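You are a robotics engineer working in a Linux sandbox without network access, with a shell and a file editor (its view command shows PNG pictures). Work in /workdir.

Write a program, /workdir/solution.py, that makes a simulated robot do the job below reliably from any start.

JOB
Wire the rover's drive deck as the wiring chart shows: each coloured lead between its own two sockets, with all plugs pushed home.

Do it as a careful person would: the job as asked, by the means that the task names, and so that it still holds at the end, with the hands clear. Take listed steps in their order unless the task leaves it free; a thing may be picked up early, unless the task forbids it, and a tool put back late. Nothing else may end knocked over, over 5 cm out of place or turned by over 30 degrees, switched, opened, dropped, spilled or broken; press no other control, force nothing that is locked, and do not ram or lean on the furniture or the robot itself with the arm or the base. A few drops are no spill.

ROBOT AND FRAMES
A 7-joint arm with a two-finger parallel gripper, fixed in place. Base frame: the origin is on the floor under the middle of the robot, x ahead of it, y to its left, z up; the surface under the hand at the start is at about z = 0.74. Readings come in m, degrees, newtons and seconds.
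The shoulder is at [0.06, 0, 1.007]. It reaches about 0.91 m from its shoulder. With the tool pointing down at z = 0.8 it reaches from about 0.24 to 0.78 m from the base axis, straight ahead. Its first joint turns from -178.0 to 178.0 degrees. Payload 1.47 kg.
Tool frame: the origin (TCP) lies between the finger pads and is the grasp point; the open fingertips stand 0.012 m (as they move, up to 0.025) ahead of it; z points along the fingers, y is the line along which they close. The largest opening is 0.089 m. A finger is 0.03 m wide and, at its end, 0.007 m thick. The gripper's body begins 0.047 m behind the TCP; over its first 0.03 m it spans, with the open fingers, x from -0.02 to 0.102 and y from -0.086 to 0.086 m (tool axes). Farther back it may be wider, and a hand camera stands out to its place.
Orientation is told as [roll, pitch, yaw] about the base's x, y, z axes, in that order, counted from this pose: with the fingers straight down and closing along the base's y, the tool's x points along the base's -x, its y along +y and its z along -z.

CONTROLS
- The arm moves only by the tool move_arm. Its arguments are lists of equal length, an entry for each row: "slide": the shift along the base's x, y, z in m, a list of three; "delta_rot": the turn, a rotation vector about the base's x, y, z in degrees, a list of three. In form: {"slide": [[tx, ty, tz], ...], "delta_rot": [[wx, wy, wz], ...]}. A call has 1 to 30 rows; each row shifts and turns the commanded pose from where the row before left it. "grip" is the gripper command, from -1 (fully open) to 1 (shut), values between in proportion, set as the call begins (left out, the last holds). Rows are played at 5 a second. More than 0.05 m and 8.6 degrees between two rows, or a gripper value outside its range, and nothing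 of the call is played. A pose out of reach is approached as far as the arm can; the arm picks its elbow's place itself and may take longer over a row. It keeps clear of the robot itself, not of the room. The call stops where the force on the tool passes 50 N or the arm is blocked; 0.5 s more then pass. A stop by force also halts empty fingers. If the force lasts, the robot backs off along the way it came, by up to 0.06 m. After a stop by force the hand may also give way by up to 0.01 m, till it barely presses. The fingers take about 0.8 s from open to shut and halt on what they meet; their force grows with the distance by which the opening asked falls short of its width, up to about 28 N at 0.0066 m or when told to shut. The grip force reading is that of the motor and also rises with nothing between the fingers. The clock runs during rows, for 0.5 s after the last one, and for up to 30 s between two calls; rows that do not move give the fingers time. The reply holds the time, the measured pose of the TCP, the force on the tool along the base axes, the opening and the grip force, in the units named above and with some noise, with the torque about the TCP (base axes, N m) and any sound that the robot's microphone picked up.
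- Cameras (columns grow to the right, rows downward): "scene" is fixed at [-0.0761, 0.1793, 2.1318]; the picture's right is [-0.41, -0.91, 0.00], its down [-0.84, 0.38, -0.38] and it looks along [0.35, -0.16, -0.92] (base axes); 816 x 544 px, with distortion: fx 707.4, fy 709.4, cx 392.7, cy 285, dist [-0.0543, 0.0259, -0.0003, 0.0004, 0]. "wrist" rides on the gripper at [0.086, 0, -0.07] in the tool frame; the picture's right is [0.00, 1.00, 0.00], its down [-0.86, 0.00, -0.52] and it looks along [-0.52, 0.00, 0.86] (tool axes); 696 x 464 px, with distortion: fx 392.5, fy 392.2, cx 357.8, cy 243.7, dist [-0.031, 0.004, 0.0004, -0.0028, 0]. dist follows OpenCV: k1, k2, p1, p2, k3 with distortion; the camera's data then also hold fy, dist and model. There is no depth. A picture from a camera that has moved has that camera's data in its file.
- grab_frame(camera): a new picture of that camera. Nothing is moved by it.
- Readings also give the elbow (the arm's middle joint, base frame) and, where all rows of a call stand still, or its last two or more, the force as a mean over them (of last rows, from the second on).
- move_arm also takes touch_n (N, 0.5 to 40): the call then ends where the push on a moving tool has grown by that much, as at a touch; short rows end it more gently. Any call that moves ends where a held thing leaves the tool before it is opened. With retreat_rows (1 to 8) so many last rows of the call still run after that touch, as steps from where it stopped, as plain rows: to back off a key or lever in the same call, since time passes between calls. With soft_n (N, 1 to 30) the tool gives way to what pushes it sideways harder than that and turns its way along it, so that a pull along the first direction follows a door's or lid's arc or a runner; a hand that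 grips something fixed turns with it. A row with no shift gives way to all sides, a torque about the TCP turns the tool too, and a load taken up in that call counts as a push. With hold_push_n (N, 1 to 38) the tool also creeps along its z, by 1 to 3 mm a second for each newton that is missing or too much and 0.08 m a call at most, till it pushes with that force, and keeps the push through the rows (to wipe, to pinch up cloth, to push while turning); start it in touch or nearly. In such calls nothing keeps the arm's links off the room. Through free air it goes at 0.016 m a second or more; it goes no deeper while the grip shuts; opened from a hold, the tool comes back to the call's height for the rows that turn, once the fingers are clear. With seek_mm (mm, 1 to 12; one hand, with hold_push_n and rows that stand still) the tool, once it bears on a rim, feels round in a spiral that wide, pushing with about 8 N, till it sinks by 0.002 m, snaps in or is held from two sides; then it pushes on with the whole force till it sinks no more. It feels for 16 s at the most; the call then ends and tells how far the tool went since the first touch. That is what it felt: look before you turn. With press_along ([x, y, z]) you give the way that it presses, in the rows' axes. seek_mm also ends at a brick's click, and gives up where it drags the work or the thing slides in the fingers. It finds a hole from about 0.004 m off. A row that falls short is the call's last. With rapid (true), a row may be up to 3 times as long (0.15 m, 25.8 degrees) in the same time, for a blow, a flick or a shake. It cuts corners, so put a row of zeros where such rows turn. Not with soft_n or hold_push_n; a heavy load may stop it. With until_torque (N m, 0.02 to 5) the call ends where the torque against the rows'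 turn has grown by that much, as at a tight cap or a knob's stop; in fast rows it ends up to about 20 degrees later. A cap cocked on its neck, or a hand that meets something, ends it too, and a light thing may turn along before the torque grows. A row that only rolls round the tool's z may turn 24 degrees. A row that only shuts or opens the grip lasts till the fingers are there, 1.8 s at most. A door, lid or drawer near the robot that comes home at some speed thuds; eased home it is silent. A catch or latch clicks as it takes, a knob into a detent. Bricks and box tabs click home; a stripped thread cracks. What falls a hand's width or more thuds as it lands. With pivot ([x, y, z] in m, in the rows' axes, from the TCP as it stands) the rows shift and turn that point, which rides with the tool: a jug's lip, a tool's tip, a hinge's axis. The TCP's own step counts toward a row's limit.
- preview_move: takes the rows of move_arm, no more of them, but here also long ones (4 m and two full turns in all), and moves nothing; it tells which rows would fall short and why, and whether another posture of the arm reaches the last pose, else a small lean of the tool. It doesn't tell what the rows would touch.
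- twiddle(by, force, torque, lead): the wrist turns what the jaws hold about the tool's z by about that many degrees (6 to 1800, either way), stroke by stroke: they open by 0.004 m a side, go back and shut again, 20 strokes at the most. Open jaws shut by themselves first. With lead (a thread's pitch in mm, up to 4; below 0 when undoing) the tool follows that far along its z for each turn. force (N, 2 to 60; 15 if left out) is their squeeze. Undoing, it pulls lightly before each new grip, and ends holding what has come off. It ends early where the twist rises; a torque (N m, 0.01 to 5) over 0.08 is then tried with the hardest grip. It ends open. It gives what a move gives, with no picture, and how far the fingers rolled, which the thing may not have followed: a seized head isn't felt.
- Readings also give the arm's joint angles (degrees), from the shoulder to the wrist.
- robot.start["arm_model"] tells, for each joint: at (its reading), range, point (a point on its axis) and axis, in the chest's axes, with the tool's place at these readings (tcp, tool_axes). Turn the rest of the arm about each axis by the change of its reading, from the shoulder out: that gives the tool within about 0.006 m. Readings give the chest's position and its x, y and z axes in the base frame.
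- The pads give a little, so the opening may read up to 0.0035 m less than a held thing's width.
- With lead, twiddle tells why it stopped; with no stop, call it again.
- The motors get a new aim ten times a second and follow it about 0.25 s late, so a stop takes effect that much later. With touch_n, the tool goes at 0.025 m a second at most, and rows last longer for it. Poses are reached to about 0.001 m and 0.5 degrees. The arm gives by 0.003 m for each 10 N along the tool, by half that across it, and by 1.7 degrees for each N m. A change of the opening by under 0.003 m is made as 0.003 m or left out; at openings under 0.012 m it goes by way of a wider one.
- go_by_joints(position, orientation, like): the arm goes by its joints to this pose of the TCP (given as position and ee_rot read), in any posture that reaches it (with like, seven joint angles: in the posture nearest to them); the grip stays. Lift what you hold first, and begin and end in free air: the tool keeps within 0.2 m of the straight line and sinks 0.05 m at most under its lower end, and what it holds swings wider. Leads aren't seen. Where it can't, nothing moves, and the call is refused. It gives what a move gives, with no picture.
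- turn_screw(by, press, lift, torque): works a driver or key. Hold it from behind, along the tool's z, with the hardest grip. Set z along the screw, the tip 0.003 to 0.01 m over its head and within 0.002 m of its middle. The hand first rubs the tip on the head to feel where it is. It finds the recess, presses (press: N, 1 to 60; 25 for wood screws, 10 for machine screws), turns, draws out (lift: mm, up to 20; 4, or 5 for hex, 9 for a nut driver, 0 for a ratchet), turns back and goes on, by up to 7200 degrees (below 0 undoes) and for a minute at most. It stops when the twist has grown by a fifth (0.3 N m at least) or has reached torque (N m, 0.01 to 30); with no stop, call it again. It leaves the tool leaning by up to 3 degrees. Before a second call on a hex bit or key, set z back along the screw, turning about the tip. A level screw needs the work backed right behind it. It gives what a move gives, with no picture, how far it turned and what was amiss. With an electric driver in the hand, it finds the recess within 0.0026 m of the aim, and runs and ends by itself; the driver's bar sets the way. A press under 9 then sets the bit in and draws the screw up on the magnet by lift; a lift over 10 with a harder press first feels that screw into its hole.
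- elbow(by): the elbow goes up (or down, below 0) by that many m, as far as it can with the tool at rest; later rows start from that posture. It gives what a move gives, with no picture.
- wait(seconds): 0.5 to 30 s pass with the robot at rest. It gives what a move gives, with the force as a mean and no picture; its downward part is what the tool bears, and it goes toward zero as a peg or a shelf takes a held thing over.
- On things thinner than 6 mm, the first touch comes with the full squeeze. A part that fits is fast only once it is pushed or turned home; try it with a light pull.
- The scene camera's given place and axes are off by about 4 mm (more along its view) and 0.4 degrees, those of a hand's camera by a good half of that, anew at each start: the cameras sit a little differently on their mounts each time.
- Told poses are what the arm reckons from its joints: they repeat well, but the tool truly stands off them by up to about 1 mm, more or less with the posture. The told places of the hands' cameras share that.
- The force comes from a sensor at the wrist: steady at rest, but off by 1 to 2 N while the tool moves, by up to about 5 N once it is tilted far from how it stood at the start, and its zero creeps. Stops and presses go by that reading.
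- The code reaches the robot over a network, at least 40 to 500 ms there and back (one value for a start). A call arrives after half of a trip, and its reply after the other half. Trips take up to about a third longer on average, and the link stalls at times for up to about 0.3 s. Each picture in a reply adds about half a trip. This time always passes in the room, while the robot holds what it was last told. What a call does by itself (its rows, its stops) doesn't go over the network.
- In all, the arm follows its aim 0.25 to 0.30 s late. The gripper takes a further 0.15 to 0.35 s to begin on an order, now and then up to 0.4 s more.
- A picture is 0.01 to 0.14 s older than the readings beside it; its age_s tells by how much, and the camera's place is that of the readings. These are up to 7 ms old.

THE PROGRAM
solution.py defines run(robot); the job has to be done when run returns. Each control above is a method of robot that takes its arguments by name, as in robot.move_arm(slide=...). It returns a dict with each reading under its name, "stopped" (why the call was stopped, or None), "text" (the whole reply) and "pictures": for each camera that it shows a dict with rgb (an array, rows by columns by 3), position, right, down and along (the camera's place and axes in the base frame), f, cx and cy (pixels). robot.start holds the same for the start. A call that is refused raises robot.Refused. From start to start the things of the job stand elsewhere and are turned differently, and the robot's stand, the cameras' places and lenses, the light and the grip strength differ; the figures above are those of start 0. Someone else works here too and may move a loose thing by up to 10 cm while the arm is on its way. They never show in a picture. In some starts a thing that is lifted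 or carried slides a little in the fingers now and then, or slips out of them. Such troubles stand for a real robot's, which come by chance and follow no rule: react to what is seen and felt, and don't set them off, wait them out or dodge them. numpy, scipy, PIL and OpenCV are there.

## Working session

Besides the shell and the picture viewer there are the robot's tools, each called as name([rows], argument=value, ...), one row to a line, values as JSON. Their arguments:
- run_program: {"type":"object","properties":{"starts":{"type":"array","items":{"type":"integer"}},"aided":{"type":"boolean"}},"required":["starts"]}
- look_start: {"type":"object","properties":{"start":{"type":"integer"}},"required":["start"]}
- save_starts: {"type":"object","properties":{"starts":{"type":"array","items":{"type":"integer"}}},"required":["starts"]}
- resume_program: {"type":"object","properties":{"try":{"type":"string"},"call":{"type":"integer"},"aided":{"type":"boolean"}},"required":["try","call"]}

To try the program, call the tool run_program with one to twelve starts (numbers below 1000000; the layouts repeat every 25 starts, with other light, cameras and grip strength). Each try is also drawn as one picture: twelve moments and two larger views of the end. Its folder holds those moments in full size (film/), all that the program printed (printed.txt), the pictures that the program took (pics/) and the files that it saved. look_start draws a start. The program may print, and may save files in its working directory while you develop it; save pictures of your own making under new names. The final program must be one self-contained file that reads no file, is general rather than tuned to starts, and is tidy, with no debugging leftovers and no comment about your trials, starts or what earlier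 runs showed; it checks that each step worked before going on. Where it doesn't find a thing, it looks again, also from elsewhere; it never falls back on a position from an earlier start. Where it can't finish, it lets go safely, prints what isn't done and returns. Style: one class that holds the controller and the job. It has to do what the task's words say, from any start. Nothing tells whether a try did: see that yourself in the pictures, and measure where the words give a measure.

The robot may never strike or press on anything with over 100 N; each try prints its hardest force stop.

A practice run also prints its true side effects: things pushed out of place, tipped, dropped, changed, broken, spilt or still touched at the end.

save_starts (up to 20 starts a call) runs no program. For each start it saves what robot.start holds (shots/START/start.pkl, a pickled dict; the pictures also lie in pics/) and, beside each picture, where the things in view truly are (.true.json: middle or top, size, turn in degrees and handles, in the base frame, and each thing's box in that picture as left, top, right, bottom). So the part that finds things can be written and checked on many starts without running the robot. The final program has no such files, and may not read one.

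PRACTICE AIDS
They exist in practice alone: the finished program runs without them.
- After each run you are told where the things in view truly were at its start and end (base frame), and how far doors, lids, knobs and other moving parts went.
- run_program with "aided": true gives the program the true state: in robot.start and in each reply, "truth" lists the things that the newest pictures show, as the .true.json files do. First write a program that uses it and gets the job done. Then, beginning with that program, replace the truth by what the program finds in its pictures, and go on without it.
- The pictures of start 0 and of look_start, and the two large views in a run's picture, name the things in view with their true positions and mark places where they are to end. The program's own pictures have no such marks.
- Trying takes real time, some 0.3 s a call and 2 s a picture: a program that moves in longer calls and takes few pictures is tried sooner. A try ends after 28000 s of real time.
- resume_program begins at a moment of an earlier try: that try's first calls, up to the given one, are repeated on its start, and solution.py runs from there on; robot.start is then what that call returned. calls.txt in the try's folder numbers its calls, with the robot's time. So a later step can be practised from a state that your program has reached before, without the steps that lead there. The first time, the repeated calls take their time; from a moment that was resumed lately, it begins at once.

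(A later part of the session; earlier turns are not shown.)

```bash
cd /workdir && cat lib.py && cat t_cal.py && cat t_see.py && cat mont.py crop.py && ls runs && ls runs/013_start18 runs/013_start18/pics && cat runs/013_start18/log.txt
```

```text
import numpy as np, cv2, pickle, time
from scipy.spatial.transform import Rotation as Rot
R0=np.diag([-1.,1,-1])
def rot(v): return Rot.from_rotvec(np.radians(v)).as_matrix()
def tool(yaw=0,tilt=0):
    "yaw: heading of tool x (camera side), tilt>0: fingers point toward the camera side (camera up)"
    return rot([0,0,yaw-180])@rot([0,tilt,0])@R0
class B:
    def __init__(s,robot):
        s.r=robot; s.last=robot.start; s.n=0; s.watch='red'
    @property
    def p(s): return np.array(s.last['position'])
    @property
    def R(s): return Rot.from_euler('xyz',s.last['ee_rot'],degrees=True).as_matrix()@R0
    def call(s,name,**k):
        t=time.time()
        r=getattr(s.r,name)(**k)
        if 'position' in r: s.last=r
        print(name[:4],f'{time.time()-t:.0f}s',*[r.get(a) for a in ['position','ee_rot','force','moment','opening','grip_force']],np.round(r.get('joint angles',[])).astype(int).tolist(),r.get('stopped') or '',[l for l in r['text'].split('\n') if 'sound' in l or 'heard' in l or 'click' in l] or '',flush=True)
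        return r
    def go(s,p=None,R=None,step=.04,ang=8,**k):
        p=s.p if p is None else np.array(p,float); R=s.R if R is None else R
        d=p-s.p; w=Rot.from_matrix(R@s.R.T).as_rotvec(degrees=True)
        n=int(max(1,np.ceil(np.linalg.norm(d)/step),np.ceil(np.linalg.norm(w)/ang)))
        m=n
        while m>0:
            c=min(m,30); m-=c
            r=s.call('move_arm',slide=[(d/n).tolist()]*c,delta_rot=[(w/n).tolist()]*c,**k)
            if r['stopped']: break
        return r
    def grip(s,g,rows=1):
        return s.call('move_arm',slide=[[0,0,0]]*rows,delta_rot=[[0,0,0]]*rows,grip=g)
    def pic(s,cam='wrist',tag=''):
        t=time.time()
        r=s.r.grab_frame(camera=cam)
        if 'position' in r: s.last=r
        q=dict(r['pictures'][cam]); q['tcp']=s.p; q['R']=s.R; q['truth']=r.get('truth')
        s.n+=1
        pickle.dump(q,open(f'p{s.n:02d}_{cam}{tag}.pkl','wb'))
        print('pic',s.n,cam,tag,[(x['centre'],x.get('yaw'),x.get('tilt')) for x in (r.get('truth') or []) if x['name']==s.watch+' plug'],flush=True)
        return q

def angles(R):
    "yaw, tilt of a tool frame"
    return np.degrees(np.arctan2(R[0,1],-R[1,1])), np.degrees(np.arctan2(R[2,0],-R[2,2]))
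def wrap(a): return (a+180)%360-180
def azim(p): return np.degrees(np.arctan2(p[1],p[0]-.06))
def fly(b,p,yaw,tilt,step=.045,ang=8,**k):
    p=np.array(p,float); p0=b.p; y0,t0=angles(b.R)
    ref=azim(p0)-b.last['joint angles'][6]; y0=ref+wrap(y0-ref)
    y1=azim(p)+wrap(yaw-azim(p))
    n=int(np.ceil(max(np.linalg.norm(p-p0)/step,np.hypot(y1-y0,tilt-t0)/ang,1)))
    Rs=[b.R]+[tool(y0+(y1-y0)*i/n,t0+(tilt-t0)*i/n) for i in range(1,n+1)]
    W=[Rot.from_matrix(Rs[i+1]@Rs[i].T).as_rotvec(degrees=True).tolist() for i in range(n)]
    S=[((p-p0)/n).tolist()]*n
    for i in range(0,n,30):
        r=b.call('move_arm',slide=S[i:i+30],delta_rot=W[i:i+30],**k)
        if r['stopped']: break
    return r
def view(b,target,dist,yaw,tilt):
    R=tool(yaw,tilt); c=np.array(target)-dist*(R@[-.517,0,.856]); fly(b,c-R@[.086,0,-.07],yaw,tilt); return b.pic()
from dev import *
exec(open('src/a_geo.py').read())
names=list(SOCKETS); S=np.array([SOCKETS[n]+(0,) for n in names])
data={}
for st in (2,4,7,9,11,12,15,18):
    sh=[raw(f) for f in sorted(glob.glob(f'runs/009_start{st}/p*.pkl'))]
    g=level_grid(np.array([.46,-.05,.775]),.2,.3,.002); tot=0;n=0
    for s in (sh[1],sh[4],sh[6]):
        hsv=cv2.cvtColor(s['rgb'],cv2.COLOR_RGB2HSV); m=((abs(hsv[...,0]-135)<35)&(hsv[...,1]>.25)).astype(np.float32)
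        tot=tot+sample(s,m*s['clear'],g); n=n+sample(s,s['clear'],g)
    m=(tot/(n+.01)).astype(np.float32); sc=cv2.boxFilter(m,-1,(99,39)); c=g[np.unravel_index(sc.argmax(),sc.shape)]
    obs=[];t=time.time()
    for k,s in enumerate(sh):
        for i in range(16):
            p,q=ring_centre(s,c+S[i],.008)
            if p is not None: obs.append((k,i,project(s,p),q))
    data[st]=(sh,c,obs)
    print(st,c,len(obs),np.percentile([o[3] for o in obs],[0,5,50,100]),round(time.time()-t,1),np.array([s['R'].T@(s['place']-s['tcp']) for s in sh]).std(0)*1000)
def res(x,st,S,lim=False):
    sh,c,obs=data[st]; P=S@turn([0,0,x[3]]).T+x[:3]*1e-3+c; r=[]
    for k,s in enumerate(sh):
        o=[a for a in obs if a[0]==k]
        if not o: continue
        s2=dict(s,place=s['place']+s['axes']@x[4:7]*1e-3,axes=s['axes']@turn(x[7:10]))
        r.append((project(s2,P[[a[1] for a in o]])-np.array([a[2] for a in o])).ravel())
    return np.concatenate(r+[x[4:7]/3*.3,x[7:]/.3*.3])
X={}
for it in range(2):
    for st in data:
        f=least_squares(res,np.zeros(10),args=(st,S),loss='cauchy',f_scale=.5); X[st]=f.x
        if it: print(st,f.x[:3]*1e-3+data[st][1],f.x[3:].round(2),np.percentile(abs(f.fun),[50,90,100]).round(2))
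    if not it:
        K=list(data)
        f=least_squares(lambda z:np.concatenate([res(z[48+10*i:58+10*i],st,S+z[:48].reshape(16,3)*1e-3) for i,st in enumerate(K)]+[z[:48]*.3]),np.concatenate([np.zeros(48)]+[X[s] for s in K]),loss='cauchy',f_scale=.5,max_nfev=12)
        S=S+f.x[:48].reshape(16,3)*1e-3
        for n,p in zip(names,S): print(n,(p*1000).round(1),end='; ')
        print()
pickle.dump({st:(X[st],data[st][1]) for st in X},open('cal.pkl','wb'))
from dev2 import *
out=[]; E=[]
runs=sorted(glob.glob('runs/014*'))+sorted(glob.glob('runs/009*'))
for run in runs:
    F=sorted(glob.glob(run+'/p*.pkl')); new='014' in run; s=load(F[0 if new else 4]); w=s.white if new else load(F[2]).white
    if new:
        g=level_grid(np.array([.46,-.05,.7725]),.2,.3,.002)
        sc=cv2.blur(sample(s,likeness(s,'green'),g),(99,39)); H=g[np.unravel_index(sc.argmax(),sc.shape)]
    else: x,c=pickle.load(open('cal.pkl','rb'))[int(run.split('start')[1])]; H=c+x[:3]*1e-3
    s=load(F[1 if new else 0],white=w); pose,m=find_chart(s,np.array([H[0]+.19,H[1],.74]))
    print(run[5:],(pose[:2]-H[:2]).round(3),pose[3].round(),round(m,2),''.join((read_dots(s,pose,HUB) or {}).values()),end=' ')
    good=[];bad=[]
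    for k in ((3,6) if new else (2,5)):
        s=load(F[k],white=w); mask_known(s,H,pose); im=(s.rgb[...,::-1]*255).astype(np.uint8).copy(); side=np.sign(s.place[1]-H[1])
        for c in COLOURS:
            for gs in plug_guesses(s,c,H+[.04,side*.36,0],.3,.74):
                p,q=fit_plug([s],c,gs,.74)
                T=[x for x in s.truth if x['name']==c+' plug' and np.linalg.norm(np.array(x['centre'])-p[:3])<.03]
                if T and q>.5: E.append([*((np.array(T[0]['centre'])-p[:3])*1000),wrap(2*(T[0]['yaw']+90-p[3]))/2])
                (good if q>.75 else bad).append(f'{c[:3]}{q:.2f}')
                for so in plug_solids(p): cv2.polylines(im,[cv2.convexHull(project(s,so).astype(np.int32))],True,(0,255,0) if q>.75 else (0,0,255),1)
        out.append(im[:400])
    print(len(good),sorted(good,key=lambda a:a[3:])[:2],[b for b in bad if float(b[3:])>.45])
print(np.percentile(np.abs(E),[50,90,100],axis=0))
cv2.imwrite('v/m.png',cv2.resize(np.vstack([np.hstack(out[i:i+4]) for i in range(0,24,4)]),None,fx=.62,fy=.62,interpolation=cv2.INTER_AREA))
import sys,cv2,numpy as np,glob,pickle
def mont(files,out,cols=2,w=None):
    ims=[]
    for f in files:
        im=pickle.load(open(f,'rb'))['rgb'][:,:,::-1].copy() if f.endswith('.pkl') else cv2.imread(f)
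        W=w or 696; im=cv2.resize(im,(W,W*2//3),interpolation=cv2.INTER_AREA)
        cv2.putText(im,f.split('/')[-1][:-4],(4,14),0,.5,(0,255,255),1); ims.append(im)
    while len(ims)%cols: ims.append(ims[0]*0)
    cv2.imwrite(out,np.vstack([np.hstack(ims[i:i+cols]) for i in range(0,len(ims),cols)]))
if __name__=='__main__':
    mont(sys.argv[4:],sys.argv[1],int(sys.argv[2]),int(sys.argv[3]))
import sys,cv2,pickle,numpy as np
out=sys.argv[1]; x0,y0,x1,y1,z,cols=map(int,sys.argv[2:8]); ims=[]
for f in sys.argv[8:]:
    im=pickle.load(open(f,'rb'))['rgb'][:,:,::-1] if f.endswith('pkl') else cv2.imread(f)
    im=cv2.resize(im[y0:y1,x0:x1],None,fx=z,fy=z,interpolation=cv2.INTER_CUBIC); cv2.putText(im,f.split('/')[-1][:3],(4,14),0,.5,(0,255,255),1); ims.append(im)
while len(ims)%cols: ims.append(ims[0]*0)
cv2.imwrite(out,np.vstack([np.hstack(ims[i:i+cols]) for i in range(0,len(ims),cols)]))
003_start10
004_start10
005_start10
006_start10
007_start10
008_start10
009_start11
009_start12
009_start15
009_start18
009_start2
009_start4
009_start7
009_start9
010_start15
010_start18
010_start7
010_start9
011_start15
012_start15
013_start15
013_start18
013_start7
013_start9
014_start0
014_start13
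014_start19
014_start5
015_start18
runs/013_start18:
calls.txt
film
film.png
log.txt
p01_wrist.pkl
p02_wrist.pkl
p03_wrist.pkl
p04_wrist.pkl
p05_wrist.pkl
p06_wrist.pkl
p07_wrist.pkl
p08_wrist.pkl
p09_wrist.pkl
p10_wrist.pkl
p11_wrist.pkl
p12_wrist.pkl
p13_wrist.pkl
p14_wrist.pkl
p15_wrist.pkl
p16_wrist.pkl
p17_wrist.pkl
pics
printed.txt
solution.py

runs/013_start18/pics:
000_scene.json
000_scene.png
000_wrist.json
000_wrist.png
002_wrist.json
002_wrist.png
005_wrist.json
005_wrist.png
008_wrist.json
008_wrist.png
013_wrist.json
013_wrist.png
016_wrist.json
016_wrist.png
018_wrist.json
018_wrist.png
022_wrist.json
022_wrist.png
024_wrist.json
024_wrist.png
026_wrist.json
026_wrist.png
029_wrist.json
029_wrist.png
031_wrist.json
031_wrist.png
033_wrist.json
033_wrist.png
035_wrist.json
035_wrist.png
038_wrist.json
038_wrist.png
041_wrist.json
041_wrist.png
044_wrist.json
044_wrist.png
047_wrist.json
047_wrist.png
1 go_b t3/4s [0.3957, 0.3298, 0.9993] [59.8 29.9] [-0.1, 0.1, 0.1] 0.0888 0.0  
2 pic 1  [([0.257, 0.291, 0.748], -99.0, 90), ([0.519, 0.214, 0.748], -110.0, 90)] [array([-215., -101.,  166.]), array([-158.,  164.,  199.])]
3 move t6/4s [0.5106, 0.2173, 0.8498] [-19.6  35. ] [0.0, -0.1, 0.1] 0.0307 0.1  
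4 pic 2  [([0.257, 0.291, 0.748], -99.0, 90), ([0.519, 0.214, 0.748], -110.0, 90)] [array([-274.,   16.,  -68.]), array([-51.,   1.,  89.])]
5 move t8/3s [0.5114, 0.2169, 0.7718] [-20.2  35.2] [0.2, 0.0, 5.5] 0.0311 0.3  
6 grip1 t9/6s [0.5115, 0.219, 0.7724] [-20.1  35.4] [-0.6, 1.9, 7.5] 0.0163 28.1  
7 pic 3  [([0.257, 0.29, 0.748], -100.0, 90), ([0.52, 0.215, 0.748], -110.0, 90)] [array([-229.,   21., -133.]), array([-7.,  1., 25.])]
8 move t12/8s [0.5105, 0.2167, 0.9698] [-20.2  35.2] [-0.1, 0.2, -0.3] 0.0163 27.9  
9 move t15/11s [0.4161, 0.0139, 0.9226] [-90.2 -15. ] [0.0, 0.4, -0.1] 0.0159 28.1  
10 move t16/5s [0.4156, -0.0812, 0.8302] [-90.1 -15. ] [0.2, 0.3, -0.1] 0.0159 27.8  
11 pic 4  [([0.391, 0.173, 0.753], -170.0, 66), ([0.416, -0.068, 0.808], 179.0, 40)] [array([-226.,   25.,  140.]), array([-7., -0., 25.])]
12 move t18/3s [0.4159, -0.0825, 0.8157] [-90. -15.] [0.0, 0.0, 0.1] 0.0159 28.2  
13 pic 5  [([0.391, 0.173, 0.753], -170.0, 64), ([0.416, -0.069, 0.794], 179.0, 40)] [array([-231.,   25.,  127.]), array([-7., -0., 24.])]
14 drag t20/6s [0.4166, -0.0864, 0.8117] [-89.9 -15.2] [-4.2, 4.6, 14.8] 0.0159 27.7  
15 pic 6  [([0.391, 0.173, 0.753], -170.0, 64), ([0.416, -0.073, 0.79], 180.0, 40)] [array([-235.,   25.,  125.]), array([-7.,  1., 24.])]
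16 ease t22/4s [0.4166, -0.0867, 0.8116] [-89.8 -15.5] [-3.7, 3.5, 12.2] 0.0159 17.4  
17 swivel t25/6s [0.4165, -0.0877, 0.8116] [-89.3 -16.5] [-2.7, 14.8, 13.7] 0.0159 17.5  
18 pic 7  [([0.391, 0.173, 0.753], -170.0, 64), ([0.416, -0.074, 0.79], -180.0, 39)] [array([-234.,   22.,  130.]), array([-7.,  0., 25.])]
19 swivel t27/6s [0.4163, -0.0967, 0.8118] [-89.5 -16.1] [-2.2, 10.5, 12.0] 0.0159 14.7  
20 pic 8  [([0.393, 0.155, 0.752], -172.0, 68), ([0.416, -0.08, 0.793], -179.0, 25)] [array([-225.,   21.,  127.]), array([-11.,   0.,  23.])]
21 relieve t29/3s [0.4163, -0.0964, 0.8118] [-89.8 -15.4] [-3.5, 4.1, 12.8] 0.0159 27.8  
22 pic 9  [([0.393, 0.154, 0.753], -172.0, 67), ([0.416, -0.08, 0.793], -179.0, 25)] [array([-226.,   22.,  123.]), array([-11.,   0.,  22.])]
23 push t30/3s [0.4165, -0.0964, 0.8117] [-89.7 -15.5] [-7.0, 5.8, 23.6] 0.0159 27.7  
24 pic 10  [([0.393, 0.154, 0.753], -172.0, 67), ([0.416, -0.079, 0.793], -179.0, 25)] [array([-226.,   22.,  124.]), array([-12.,   0.,  23.])]
25 push t32/3s [0.4167, -0.0965, 0.8116] [-89.7 -15.7] [-11.1, 7.3, 34.8] 0.0159 27.9  
26 pic 11  [([0.393, 0.154, 0.752], -172.0, 67), ([0.416, -0.08, 0.793], -179.0, 25)] [array([-225.,   22.,  125.]), array([-11.,   0.,  22.])]
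27 push t33/3s [0.416, -0.0949, 0.8032] [-89.6 -15.8] [-7.9, 8.6, 24.9] 0.0159 27.5  
28 pic 12  [([0.392, 0.157, 0.754], -172.0, 56), ([0.415, -0.076, 0.79], -179.0, 30)] [array([-229.,   22.,  116.]), array([-15.,   1.,  18.])]
29 push t35/3s [0.416, -0.095, 0.8032] [-89.4 -16. ] [-10.5, 10.2, 33.7] 0.0159 27.7  
30 pic 13  [([0.392, 0.157, 0.754], -172.0, 56), ([0.415, -0.076, 0.79], -179.0, 30)] [array([-229.,   21.,  117.]), array([-15.,   1.,  18.])]
31 push t37/4s [0.4163, -0.0951, 0.8014] [-89.  -15.7] [-13.7, 10.7, 41.0] 0.0163 28.3  
32 pic 14  [([0.392, 0.157, 0.754], -172.0, 56), ([0.416, -0.076, 0.79], -179.0, 29)] [array([-230.,   20.,  114.]), array([-15.,  -0.,  16.])]
33 unload t38/3s [0.4162, -0.0951, 0.8014] [-89.2 -15.6] [-9.1, 7.2, 25.6] 0.0163 27.8  
34 grip0.45 t40/6s [0.4163, -0.0948, 0.8023] [-89.3 -15.6] [-0.2, 0.1, 0.3] 0.0252 0.1  
35 pic 15  [([0.39, 0.175, 0.752], -169.0, 71), ([0.416, -0.071, 0.788], 178.0, 44)] [array([-247.,   23.,  121.]), array([-19.,  -0.,  20.])]
36 move t42/3s [0.4158, -0.0969, 0.8939] [-89.8 -14.8] [-0.1, 0.1, 0.1] 0.0252 0.0  
37 pic 16  [([0.39, 0.175, 0.752], -169.0, 73), ([0.416, -0.071, 0.788], 178.0, 44)] [array([-227.,   25.,  207.]), array([  2.,  -0., 109.])]
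38 move t48/6s [0.4164, 0.0146, 0.9724] [89.9 34.6] [-0.1, 0.3, 0.4] 0.0252 0.0  
39 pic 17  [([0.39, 0.175, 0.752], -169.0, 73), ([0.416, -0.071, 0.788], 178.0, 44)] [array([  7., -27., 272.]), array([-175.,   -1.,  103.])]
socket [ 0.4157 -0.0852  0.7725]
```

View /workdir/start0/pics/000_scene.png

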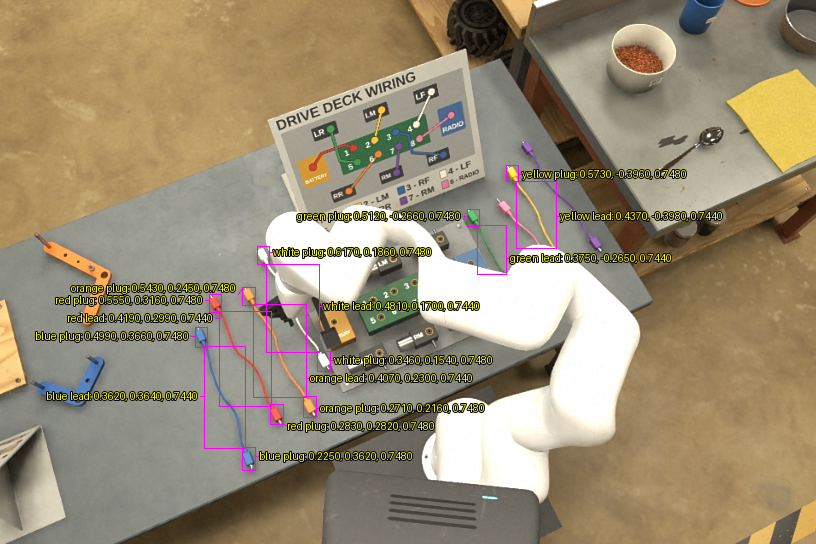

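```bash
cd /workdir && python3 mont.py v/m.png 3 600 runs/013_start18/p0{2,3,4,5,6,8}_wrist.pkl runs/013_start9/p{04,08,14}_wrist.pkl && cat runs/013_start18/solution.py && cat runs/013_start9/log.txt | cut -c1-200 && cat runs/015_start18/solution.py runs/015_start18/log.txt
```

```text
import sys
sys.path.insert(0,'/workdir')
from lib2 import *
def run(robot):
    b=B(robot); H=hub()
    b.normal([H[0],.33,1.0],60,30)
    pl=b.pic()
    far=start_no() in (15,18)
    pl.sort(key=lambda x:x['centre'][0]); P=pl[-1 if far else 0]
    yaw=P['yaw']+90+(0 if far else 180); c=np.array(P['centre'])
    tilt=45 if start_no() in (7,15) else 35
    th=np.radians(90-tilt); al=.030
    tipt=np.array([-.015+al*np.sin(th)+.007*np.cos(th),0,.0245+al*np.cos(th)-.007*np.sin(th)])
    p=c+.023*hd(yaw)-tool(yaw,tilt)@tipt
    b.fly(p+[0,0,.08],yaw,tilt,grip=.3); b.pic()
    b.fly(p,yaw,tilt); b.grip(1); b.pic()
    b.shift([0,0,.2])
    S=H+[.02,.0645,0]
    b.fly(S+[0,.1,.15],-90,-15)
    b.fly(S+[0,0,.02]-tool(-90,-15)@tipt,-90,-15); pl=b.pic()
    a=75-tilt; c=np.array(min(pl,key=lambda x:np.linalg.norm(np.array(x['centre'])-b.p))['centre'])
    f=hd(-90); ax=f*np.sin(np.radians(a))-np.array([0,0,1])*np.cos(np.radians(a))
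    ball=c+.0205*ax
    d=S+[0,0,.005]-ball-f*.002; d[0]=S[0]-b.p[0]
    b.shift(d,still=1); b.pic()
    D=dict(hold_push_n=13,press_along=[0,0,-1])
    b.rows([Z]*2+[f*.001]*5,tag='drag',**D); b.pic()
    b.rows([Z]*5,grip=.71,tag='ease',**D)
    want={7:.012,9:.016,15:.020,18:.009}[start_no()]
    go=want-(b.p-S)@f
    b.rows([f*go/8]*8+[Z]*2,tag='swivel',**D); b.pic()
    go=want-(b.p-S)@f
    b.rows([f*go/2]*2+[Z]*2,tag='swivel',**D); b.pic()
    b.rows([-f*.002]*2+[Z]*2,tag='relieve',grip=1,**D); b.pic()
    for i in range(6):
        r=b.rows([[0,0,-.002]]*2+[Z],tag='push'); b.pic()
        if 'snap' in r['text'] or r['force'][2]>38: break
    b.rows([[0,0,.002]]*3,tag='unload')
    b.grip(.45); b.pic()
    b.shift([0,0,.1]); b.pic()
    b.fly(S+[0,.1,.2],90,35); b.pic()
    b.log('socket',S)
1 go_b t3/4s [0.3939, 0.3302, 0.9998] [59.9 30.1] [0.3, -0.2, 0.1] 0.089 0.0  
2 pic 1  [([0.343, 0.279, 0.748], -92.0, 90), ([0.616, 0.269, 0.748], -92.0, 90)] [array([-187.,  -19.,  183.]), array([-76., 223., 247.])]
3 move t7/4s [0.352, 0.2789, 0.8499] [178.1  34.8] [0.0, 0.0, -0.3] 0.0317 0.0  
4 pic 2  [([0.343, 0.279, 0.748], -92.0, 90), ([0.616, 0.269, 0.748], -92.0, 90)] [array([-51.,  -0.,  89.]), array([-275.,   -1.,  -67.])]
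5 move t8/2s [0.3512, 0.2789, 0.7697] [178.   35.1] [-0.2, 0.1, -0.1] 0.0317 0.1  
6 grip1 t9/2s [0.3515, 0.2789, 0.7699] [178.   35.1] [-0.2, 0.3, 0.2] 0.016 27.8  
7 pic 3  [([0.343, 0.279, 0.748], -92.0, 90), ([0.616, 0.269, 0.748], -92.0, 90)] [array([-6., -0., 23.]), array([-229.,   -1., -134.])]
8 move t11/6s [0.3519, 0.2788, 0.9702] [178.1  35.1] [0.1, -0.4, -0.4] 0.016 28.3  
9 move t18/26s [0.4061, 0.0953, 0.9303] [-51.5  -7.8] [0.0, -0.2, 0.0] 0.016 28.3  
10 move t20/6s [0.4145, 0.0654, 0.9241] [-89.8 -15.2] [0.1, -0.1, -0.1] 0.016 27.5  
11 move t21/5s [0.4138, -0.0327, 0.8317] [-90.2 -15. ] [0.0, -0.2, 0.3] 0.016 27.6  
12 pic 4  [([0.414, -0.022, 0.81], 0.0, 44), ([0.434, 0.177, 0.748], -19.0, 90)] [array([-5., -0., 24.]), array([-181.,  -20.,  135.])]
13 move t22/3s [0.4143, -0.0314, 0.8163] [-90.1 -14.8] [0.1, -0.3, 0.1] 0.016 28.0  
14 pic 5  [([0.415, -0.021, 0.794], 0.0, 45), ([0.434, 0.177, 0.748], -44.0, 90)] [array([-4., -1., 24.]), array([-184.,  -19.,  119.])]
15 drag t24/5s [0.415, -0.033, 0.8097] [-89.8 -15.4] [-2.6, 7.6, 12.7] 0.016 27.8  
16 pic 6  [([0.415, -0.022, 0.788], 0.0, 44), ([0.434, 0.177, 0.748], -55.0, 90)] [array([-5., -0., 24.]), array([-186.,  -20.,  115.])]
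17 ease t26/3s [0.415, -0.033, 0.8097] [-90.  -15.4] [-2.8, 8.1, 12.8] 0.016 17.2  
18 swivel t28/8s [0.4155, -0.0514, 0.8087] [-89.6 -15.6] [-0.9, 8.9, 10.5] 0.016 14.9  
19 pic 7  [([0.416, -0.035, 0.795], 0.0, 12), ([0.445, 0.175, 0.756], 5.0, 58)] [array([-12.,  -1.,  18.]), array([-204.,  -31.,  111.])]
20 swivel t30/5s [0.4157, -0.0523, 0.8084] [-89.6 -15.6] [-1.6, 8.1, 12.2] 0.016 14.8  
21 pic 8  [([0.416, -0.036, 0.795], 0.0, 9), ([0.453, 0.174, 0.754], -18.0, 55)] [array([-12.,  -0.,  17.]), array([-203.,  -39.,  113.])]
22 relieve t32/3s [0.4154, -0.0522, 0.8085] [-90. -15.] [-3.3, 2.9, 14.1] 0.016 27.5  
23 pic 9  [([0.416, -0.036, 0.795], 0.0, 9), ([0.453, 0.174, 0.754], -18.0, 55)] [array([-12.,  -1.,  17.]), array([-204.,  -38.,  111.])]
24 push t33/2s [0.4154, -0.0523, 0.8084] [-90.  -15.1] [-6.2, 3.0, 24.4] 0.016 27.4  
25 pic 10  [([0.416, -0.036, 0.795], 0.0, 9), ([0.453, 0.174, 0.754], -18.0, 55)] [array([-12.,  -1.,  17.]), array([-204.,  -38.,  111.])]
26 push t34/3s [0.4156, -0.0525, 0.8083] [-89.9 -15.4] [-10.3, 3.8, 35.6] 0.016 27.9  
27 pic 11  [([0.416, -0.036, 0.795], 0.0, 9), ([0.453, 0.174, 0.754], -18.0, 55)] [array([-12.,  -0.,  17.]), array([-204.,  -38.,  112.])]
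28 push t36/4s [0.4161, -0.0534, 0.8032] [-90.  -15.2] [-9.7, 1.1, 32.7] 0.016 28.1  
29 pic 12  [([0.416, -0.037, 0.796], -1.0, 7), ([0.453, 0.174, 0.754], -18.0, 57)] [array([-14.,   0.,  11.]), array([-207.,  -37.,  107.])]
30 push t37/2s [0.4161, -0.0534, 0.802] [-89.8 -15.4] [-12.9, 1.6, 40.1] 0.016 27.7  
31 pic 13  [([0.417, -0.037, 0.796], -1.0, 7), ([0.453, 0.174, 0.754], -18.0, 57)] [array([-14.,  -1.,  10.]), array([-206.,  -38.,  107.])]
32 unload t38/2s [0.416, -0.0532, 0.802] [-89.9 -15. ] [-7.3, 0.1, 25.0] 0.016 27.7  
33 grip0.45 t40/4s [0.4163, -0.0536, 0.8018] [-89.9 -15. ] [-0.2, 0.1, 0.1] 0.025 0.2  
34 pic 14  [([0.413, -0.03, 0.794], -6.0, 25), ([0.45, 0.182, 0.757], -22.0, 46)] [array([-21.,   3.,  14.]), array([-216.,  -34.,  104.])]
35 move t41/6s [0.4144, -0.0521, 0.8932] [-89.9 -14.9] [0.1, 0.1, 0.1] 0.025 0.0  
36 pic 15  [([0.373, -0.042, 0.781], 163.0, 90), ([0.438, 0.186, 0.752], -134.0, 96)] [array([ 19.,  42., 111.]), array([-194.,  -24.,  198.])]
37 move t47/7s [0.4147, 0.0625, 0.9751] [89.9 35.2] [0.2, -0.3, 0.3] 0.025 0.0  
38 pic 16  [([0.373, -0.042, 0.781], 162.0, 90), ([0.438, 0.186, 0.752], -134.0, 96)] [array([-197.,  -42.,   98.]), array([-28.,  23., 254.])]
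socket [ 0.414  -0.0362  0.7737]
import sys
sys.path.insert(0,'/workdir')
from lib2 import *
def run(robot):
    b=B(robot)
    b.rows([[0,0,-.003],Z,Z],tag='base')
    for d in ([-.002,0,0],[-.002,0,0],[-.002,0,0],[.002,0,0],[0,.002,0],[0,-.002,0],[0,-.002,0],[0,.002,0],[0,0,-.002],[0,0,.002]):
        r=b.rows([d,Z,Z],tag=str(d))
    b.rows([[.003,0,0],Z,Z],tag='load')
    b.rows([Z]*8,hold_push_n=20,press_along=[0,0,-1],soft_n=1,tag='soft')
    b.rows([Z]*8,hold_push_n=20,press_along=[0,0,-1],soft_n=1,tag='soft')
    b.log(b.last['text'])
1 base t30/3s [0.4165, -0.0964, 0.8118] [-89.7 -15.5] [-5.8, 5.3, 20.6] 0.0159 28.0  
2 [-0.002, 0, 0] t31/4s [0.4164, -0.0964, 0.8118] [-89.7 -15.5] [-3.7, 6.4, 20.0] 0.0159 28.2  
3 [-0.002, 0, 0] t33/4s [0.4161, -0.0963, 0.8118] [-89.7 -15.5] [0.4, 7.3, 18.1] 0.0159 27.9  
4 [-0.002, 0, 0] t34/4s [0.4155, -0.0962, 0.8118] [-89.7 -15.5] [4.6, 7.7, 16.1] 0.0159 27.7  
5 [0.002, 0, 0] t35/3s [0.4158, -0.0962, 0.8117] [-89.8 -15.5] [1.0, 7.3, 17.8] 0.0159 27.9  
6 [0, 0.002, 0] t36/4s [0.4157, -0.0958, 0.8116] [-89.9 -15.2] [0.7, 3.7, 16.4] 0.0159 27.7  
7 [0, -0.002, 0] t38/3s [0.4157, -0.096, 0.8115] [-89.7 -15.5] [0.6, 6.9, 17.8] 0.0159 27.6  
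8 [0, -0.002, 0] t39/3s [0.4158, -0.0962, 0.8115] [-89.6 -15.8] [0.6, 10.8, 19.4] 0.0159 28.4  
9 [0, 0.002, 0] t40/2s [0.4157, -0.096, 0.8115] [-89.7 -15.5] [0.5, 7.4, 18.4] 0.0159 28.4  
10 [0, 0, -0.002] t42/3s [0.4158, -0.096, 0.8115] [-89.7 -15.6] [-1.6, 7.8, 23.8] 0.0159 27.6  
11 [0, 0, 0.002] t43/3s [0.4157, -0.096, 0.8115] [-89.7 -15.5] [0.4, 7.0, 18.1] 0.0159 28.0  
12 load t44/4s [0.4163, -0.0961, 0.8113] [-89.6 -15.6] [-5.3, 6.8, 20.9] 0.0159 27.8  
13 soft t47/7s [0.4153, -0.0936, 0.8094] [-89.9 -14.9] [-1.2, 1.6, 19.6] 0.0159 27.8  
14 soft t49/6s [0.4152, -0.0935, 0.8094] [-89.9 -14.8] [-0.2, 1.2, 21.0] 0.0159 27.7  
t: 48.9
position: [0.4152, -0.0935, 0.8094]
ee_rot: [-0.7, -14.8, 90.3]
force: [-0.2, 1.2, 21.0]
mean force: [-0.68, 0.17, 19.69]
moment: [0.25, 0.0, -0.01]
opening: 0.0159
grip_force: 27.7
joint angles: [-64.1, 1.1, 43.2, 145.1, 20.6, 40.7, 52.5]
elbow: [0.112, -0.024, 1.299]
joints allow a turn about the tool's z of: [120.0, -290.0]
chest position: [-0.0003, 0.0001, 1.007]
chest axes: [[1.0, 0.0, 0.0003], [0.0, 1.0, -0.0001], [-0.0003, 0.0001, 1.0]]
```

View /workdir/v/m.png

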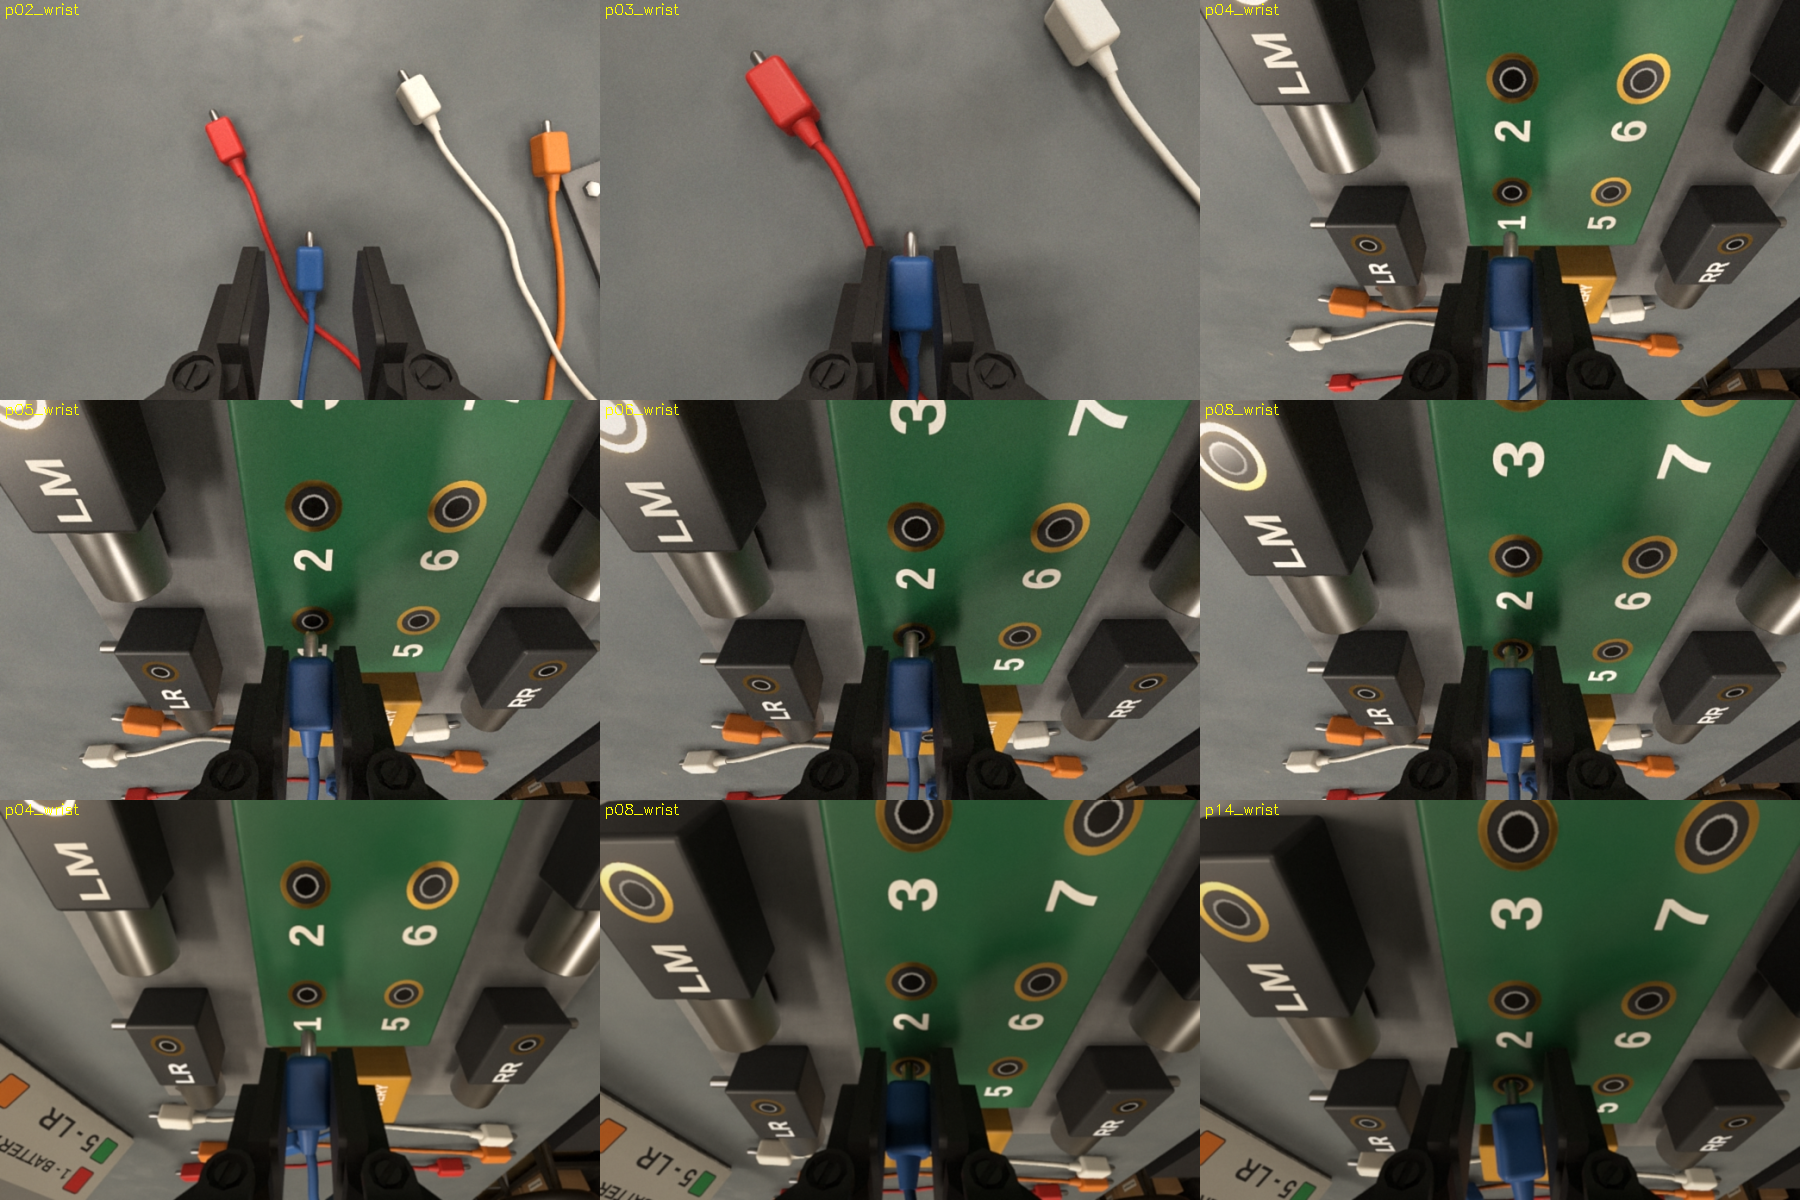

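```bash
cd /workdir && for s in 7 15; do echo == $s; sed -n '9,60p' runs/013_start$s/log.txt | python3 -c "
import sys,re
for l in sys.stdin:
    if ' pic ' in l:
        T=re.findall(r'\(\[([^\]]*)\], ([^,]*), (\d+)\)',l); A=re.findall(r'array\(\[([^\]]*)\]',l)
        k=min(range(len(A)),key=lambda i:abs(float(A[i].split(',')[0])))
        print('      ',l.split()[2],T[k],A[k])
    else: print(l.rstrip()[:130])
"; done; cat runs/013_start7/printed.txt | tail -5
```

```text
== 7
9 move t22/24s [0.5408, 0.1519, 0.927] [-51.2  -6.6] [-0.3, -0.3, -0.1] 0.0164 27.9
10 move t24/7s [0.5631, 0.1159, 0.9205] [-89.9 -15.3] [-0.5, -0.1, -0.3] 0.0164 28.5
11 move t26/6s [0.5648, 0.0137, 0.8344] [-89.8 -14.8] [-0.6, -0.2, 0.0] 0.0164 27.4
       4 ('0.565, 0.027, 0.812', '1.0', '30') -7., -0., 25.
13 move t27/3s [0.5637, 0.0138, 0.817] [-90.1 -14.8] [-0.3, -0.3, -0.6] 0.0161 27.4
       5 ('0.564, 0.026, 0.795', '1.0', '30') -6., -0., 24.
15 drag t30/7s [0.5652, 0.012, 0.8124] [-89.8 -15.4] [-5.0, 4.7, 13.2] 0.0161 27.4
       6 ('0.565, 0.025, 0.79', '1.0', '31') -7.,  0., 25.
17 ease t32/4s [0.5653, 0.0118, 0.8123] [-89.5 -15.6] [-5.0, 4.9, 12.9] 0.0161 16.8
18 swivel t35/8s [0.5655, 0.0097, 0.8121] [-89.  -16.3] [-3.7, 13.1, 12.8] 0.0161 17.5
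       7 ('0.565, 0.023, 0.791', '1.0', '27') -7.,  0., 24.
20 swivel t37/7s [0.5653, -0.0031, 0.8087] [-89.5 -15.7] [-4.1, 6.9, 11.0] 0.0161 14.9
       8 ('0.565, 0.013, 0.791', '1.0', '2') -11.,   0.,  21.
22 relieve t39/3s [0.5653, -0.003, 0.8083] [-89.7 -15.3] [-4.0, 2.4, 12.4] 0.0161 27.8
       9 ('0.565, 0.013, 0.791', '1.0', '2') -11.,   0.,  21.
24 push t41/4s [0.5654, -0.0027, 0.8045] [-89.9 -15.3] [-4.2, 2.2, 11.7] 0.0161 27.9  heard: snap
       10 ('0.565, 0.013, 0.787', '1.0', '2') -11.,   0.,  21.
26 unload t43/3s [0.5654, -0.0025, 0.8046] [-89.8 -15. ] [-0.4, 2.3, 1.4] 0.0161 27.7
27 grip0.45 t44/2s [0.5638, -0.0048, 0.8033] [-89.8 -14.9] [-0.6, 0.1, -0.4] 0.0248 0.0
       11 ('0.565, 0.013, 0.787', '1.0', '2') -13.,  -1.,  20.
29 move t46/1s [0.5641, -0.0042, 0.9038] [-89.8 -14.9] [-0.5, 0.1, -0.5] 0.0248 0.0
       12 ('0.565, 0.013, 0.787', '1.0', '2')  13.,  -1., 117.
31 move t52/7s [0.5635, 0.113, 0.9708] [89.8 35.3] [-1.6, -0.3, -0.6] 0.0248 0.0
       13 ('0.526, 0.227, 0.754', '5.0', '62') -32., -38., 243.
socket [0.5645 0.014  0.7722]
== 15
9 move t16/11s [0.415, 0.1653, 0.9224] [-90.  -15.2] [0.7, 0.8, 0.8] 0.0159 28.3
10 move t18/5s [0.4153, 0.065, 0.8347] [-89.9 -14.9] [0.8, 1.0, 0.5] 0.0159 27.7
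       4 ('0.415, 0.075, 0.811', '-180.0', '32') -4.,  0., 25.
12 move t19/3s [0.4154, 0.0664, 0.8191] [-89.9 -14.9] [0.8, 0.9, 0.6] 0.0159 27.9
       5 ('0.414, 0.077, 0.795', '-180.0', '32') -4.,  1., 26.
14 drag t21/5s [0.4161, 0.0646, 0.8134] [-89.7 -15.3] [-1.4, 6.2, 12.1] 0.0159 27.5
       6 ('0.415, 0.075, 0.79', '-180.0', '33') -4.,  1., 25.
16 ease t23/4s [0.4162, 0.0646, 0.8133] [-90.  -15.4] [-1.3, 6.5, 12.1] 0.0159 17.5
17 swivel t26/9s [0.416, 0.0442, 0.8107] [-89.8 -15.7] [-2.0, 6.1, 13.5] 0.0159 14.8
       7 ('0.415, 0.061, 0.793', '-179.0', '9') -11.,   1.,  22.
19 swivel t27/3s [0.416, 0.0439, 0.8105] [-89.7 -15.7] [-2.2, 6.0, 13.5] 0.0159 14.7
       8 ('0.415, 0.06, 0.793', '-179.0', '10') -11.,   1.,  21.
21 relieve t29/4s [0.416, 0.0445, 0.8096] [-89.9 -15. ] [-2.2, -2.6, 12.0] 0.0159 28.3
       9 ('0.415, 0.061, 0.792', '-180.0', '9') -11.,   1.,  21.
23 push t30/3s [0.4163, 0.0449, 0.8084] [-89.8 -15.3] [-5.5, -3.2, 20.2] 0.0159 28.2
       10 ('0.415, 0.061, 0.791', '-179.0', '9') -11.,   1.,  21.
25 push t31/2s [0.4164, 0.0447, 0.8076] [-89.7 -15.5] [-9.2, -3.2, 29.0] 0.0159 27.7
       11 ('0.415, 0.061, 0.79', '-179.0', '10') -11.,   1.,  21.
27 push t33/3s [0.4165, 0.0446, 0.8074] [-89.5 -15.7] [-12.3, -3.1, 36.9] 0.0159 28.1
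       12 ('0.415, 0.061, 0.79', '-179.0', '10') -11.,   1.,  21.
29 push t34/4s [0.4162, 0.0451, 0.8018] [-89.3 -15.2] [0.2, 1.2, 2.1] 0.0159 28.4 stopped in row 3: the force on the tool passed i
       13 ('0.415, 0.063, 0.788', '-179.0', '5') -14.,   1.,  18.
31 unload t36/3s [0.416, 0.0451, 0.8019] [-89.8 -15.1] [6.7, 1.8, -14.0] 0.0159 27.7  stops so far: 1, the hardest at 67 N
32 grip0.45 t37/4s [0.416, 0.0451, 0.8019] [-89.8 -15.1] [0.7, 1.0, 0.8] 0.0248 0.0  stops so far: 1, the hardest at 67 N
       14 ('0.415, 0.063, 0.788', '-180.0', '4') -14.,   1.,  18.
34 move t39/1s [0.4163, 0.0448, 0.9073] [-89.9 -15.4] [0.9, 1.1, 0.6] 0.0248 0.0  stops so far: 1, the hardest at 67 N
       15 ('0.415, 0.063, 0.788', '-180.0', '4')  14.,   1., 120.
36 move t44/7s [0.417, 0.1648, 0.9724] [90.  34.6] [1.8, 2.0, 1.8] 0.0248 0.1  stops so far: 1, the hardest at 67 N
       16 ('0.391, 0.27, 0.755', '-175.0', '56') -37., -28., 238.
socket [0.4152 0.0648 0.7721]
```

```bash
cd /workdir && for r in 003_start10 004_start10 005_start10 006_start10 007_start10 008_start10 010_start7; do echo "== $r"; grep -v '^import\|^sys\|^from' runs/$r/solution.py | cut -c1-170 | head -24; done
```

```text
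== 003_start10
== 004_start10
def run(robot):
    print(os.getcwd())
    b=B(robot)
    r=b.go([.40,-.04,1.0],tool(180,0)); print(r['text'])
    b.pic()
    b.go([.46,-.04,.92],tool(180,-25)); b.pic(); b.pic('scene')
    b.go([.46,.06,.86],tool(180,-25)); b.pic()
    b.go([.46,-.14,.86],tool(180,-25)); b.pic()
    b.go([.38,-.14,.86],tool(180,-25)); b.pic()
    b.go([.38,.06,.86],tool(180,-25)); b.pic()
    b.go([.398,.316,.86],tool(187,0)); b.pic()
    b.go([.398,.316,.80],tool(187,0),grip=0.2); b.pic()
    b.go([.402,.316,.768],tool(187,0)); b.pic()
    r=b.grip(1); print(r['text']); b.pic()
    b.go([.402,.316,.85]); b.pic(); b.pic('scene')
    b.go([.50,.316,1.06]); b.pic(); b.pic('scene')
    b.go(None,tool(187,-45)); b.pic(); b.pic('scene')
== 005_start10
def run(robot):
    b=B(robot)
    th=np.radians(30); yaw=187
    a=np.array([np.cos(np.radians(yaw)),np.sin(np.radians(yaw)),0]); c=np.array([.398,.316,.748])
    tip=c+.023*a
    R=tool(yaw,60)
    tipt=np.array([-.015+.029*np.sin(th)+.007*np.cos(th),0,.0245+.029*np.cos(th)-.007*np.sin(th)])
    p=tip-R@tipt
    b.go(p+[0,0,.15],R,grip=0.25); b.pic('scene')
    b.go(p+[0,0,.03],R); b.pic()
    b.go(p,R,touch_n=5); b.pic()
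    b.grip(1); b.pic();b.pic('scene')
    b.go(p+[0,0,.12]); b.pic()
    R=tool(180,-30)
    sock=np.array([.4525+.002,.1056,.774])
    p=sock-R@tipt
    b.go([.40,.2,.95],R); b.pic()
    b.go(p+[0,0,.04],R); b.pic()
    b.go(p+[0,0,.005],R); b.grip(1,3); b.pic(); b.pic('scene')
    for i in range(22):
        r=b.call('move_arm',slide=[[0,0,-.001],[0,0,0],[0,0,0]],delta_rot=[[0,0,0]]*3)
        if r['force'][2]>40: break
    print(r['text'])
    b.pic()
== 006_start10
def run(robot):
    b=B(robot)
    th=np.radians(45); yaw=187
    a=np.array([np.cos(np.radians(yaw)),np.sin(np.radians(yaw)),0]); c=np.array([.398,.316,.748])
    tip=c+.023*a
    R=tool(yaw,45)
    al=.031
    tipt=np.array([-.015+al*np.sin(th)+.0065*np.cos(th),0,.0245+al*np.cos(th)-.0065*np.sin(th)])
    print(tipt)
    p=tip-R@tipt
    b.go(p+[0,0,.1],R,grip=0.3)
    b.go(p+[0,0,.01],R)
    b.go(p,R,touch_n=5)
    b.grip(1); b.pic()
    b.go(p+[0,0,.12]); 
    R=tool(270,0)
    p=np.array([.44,.1315+.006,.775-.006])-R@tipt
    b.go(p+[0,0,.1],R)
    b.go(p,R); b.pic()
    for g in (.55,.62,.64,.645,.65,.655):
        pass
    for i in range(16):
        r=b.call('move_arm',slide=[[0,-.002,0],[0,0,0],[0,0,0]],delta_rot=[[0,0,0]]*3)
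        if i%4==3: b.pic()
== 007_start10
def run(robot):
    b=B(robot)
    th=np.radians(45); yaw=187
    a=np.array([np.cos(np.radians(yaw)),np.sin(np.radians(yaw)),0]); c=np.array([.398,.316,.748])
    tip=c+.023*a
    R=tool(yaw,45)
    al=.031
    tipt=np.array([-.015+al*np.sin(th)+.0065*np.cos(th),0,.0245+al*np.cos(th)-.0065*np.sin(th)])
    print(tipt)
    p=tip-R@tipt
    b.go(p+[0,0,.1],R,grip=0.3)
    b.go(p+[0,0,.01],R)
    b.go(p,R,touch_n=5)
    b.grip(1); b.pic()
    b.go(p+[0,0,.12]); 
    R=tool(175,0)
    p=np.array([.481+.006,.108,.775-.006])-R@tipt
    b.go(p+[0,0,.1],R)
    b.go(p,R); b.pic()
    for i in range(14):
        r=b.call('move_arm',slide=[[-.002,0,0],[0,0,0],[0,0,0]],delta_rot=[[0,0,0]]*3)
        if i%3==2: b.pic()
        if np.linalg.norm(r['force'])>40: break
    b.go(b.p+[.01,0,.02]); b.pic()
== 008_start10
def run(robot):
    b=B(robot)
    b.go(b.p+[0,0,-.007]); b.grip(.71,3)
    for i in range(16):
        r=b.call('move_arm',slide=[[-.002,0,-.0003],[0,0,0],[0,0,0]],delta_rot=[[0,0,0]]*3)
        if i%2==1: b.pic()
        if np.linalg.norm(r['force'])>40: break
    b.go(b.p+[.01,0,.02]); b.pic()
== 010_start7
def run(robot):
    b=B(robot); H=hub()
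    b.normal([H[0],.33,1.0],60,30)
    pl=b.pic()
    far=start_no() in (15,18)
    pl.sort(key=lambda x:x['centre'][0]); P=pl[-1 if far else 0]
    yaw=P['yaw']+90+(0 if far else 180); c=np.array(P['centre'])
    tilt=45 if start_no() in (7,15) else 35
    th=np.radians(90-tilt); al=.030
    tipt=np.array([-.015+al*np.sin(th)+.007*np.cos(th),0,.0245+al*np.cos(th)-.007*np.sin(th)])
    p=c+.023*hd(yaw)-tool(yaw,tilt)@tipt
    b.fly(p+[0,0,.08],yaw,tilt,grip=.3); b.pic()
    b.fly(p,yaw,tilt); b.grip(1); b.pic()
    b.shift([0,0,.2])
    S=H+[.02,.0645,0]
    b.fly(S+[0,.1,.15],-90,-15)
    b.fly(S+[0,0,.02]-tool(-90,-15)@tipt,-90,-15); b.pic()
    b.log('socket',S)grep: runs/003_start10/solution.py: No such file or directory
```

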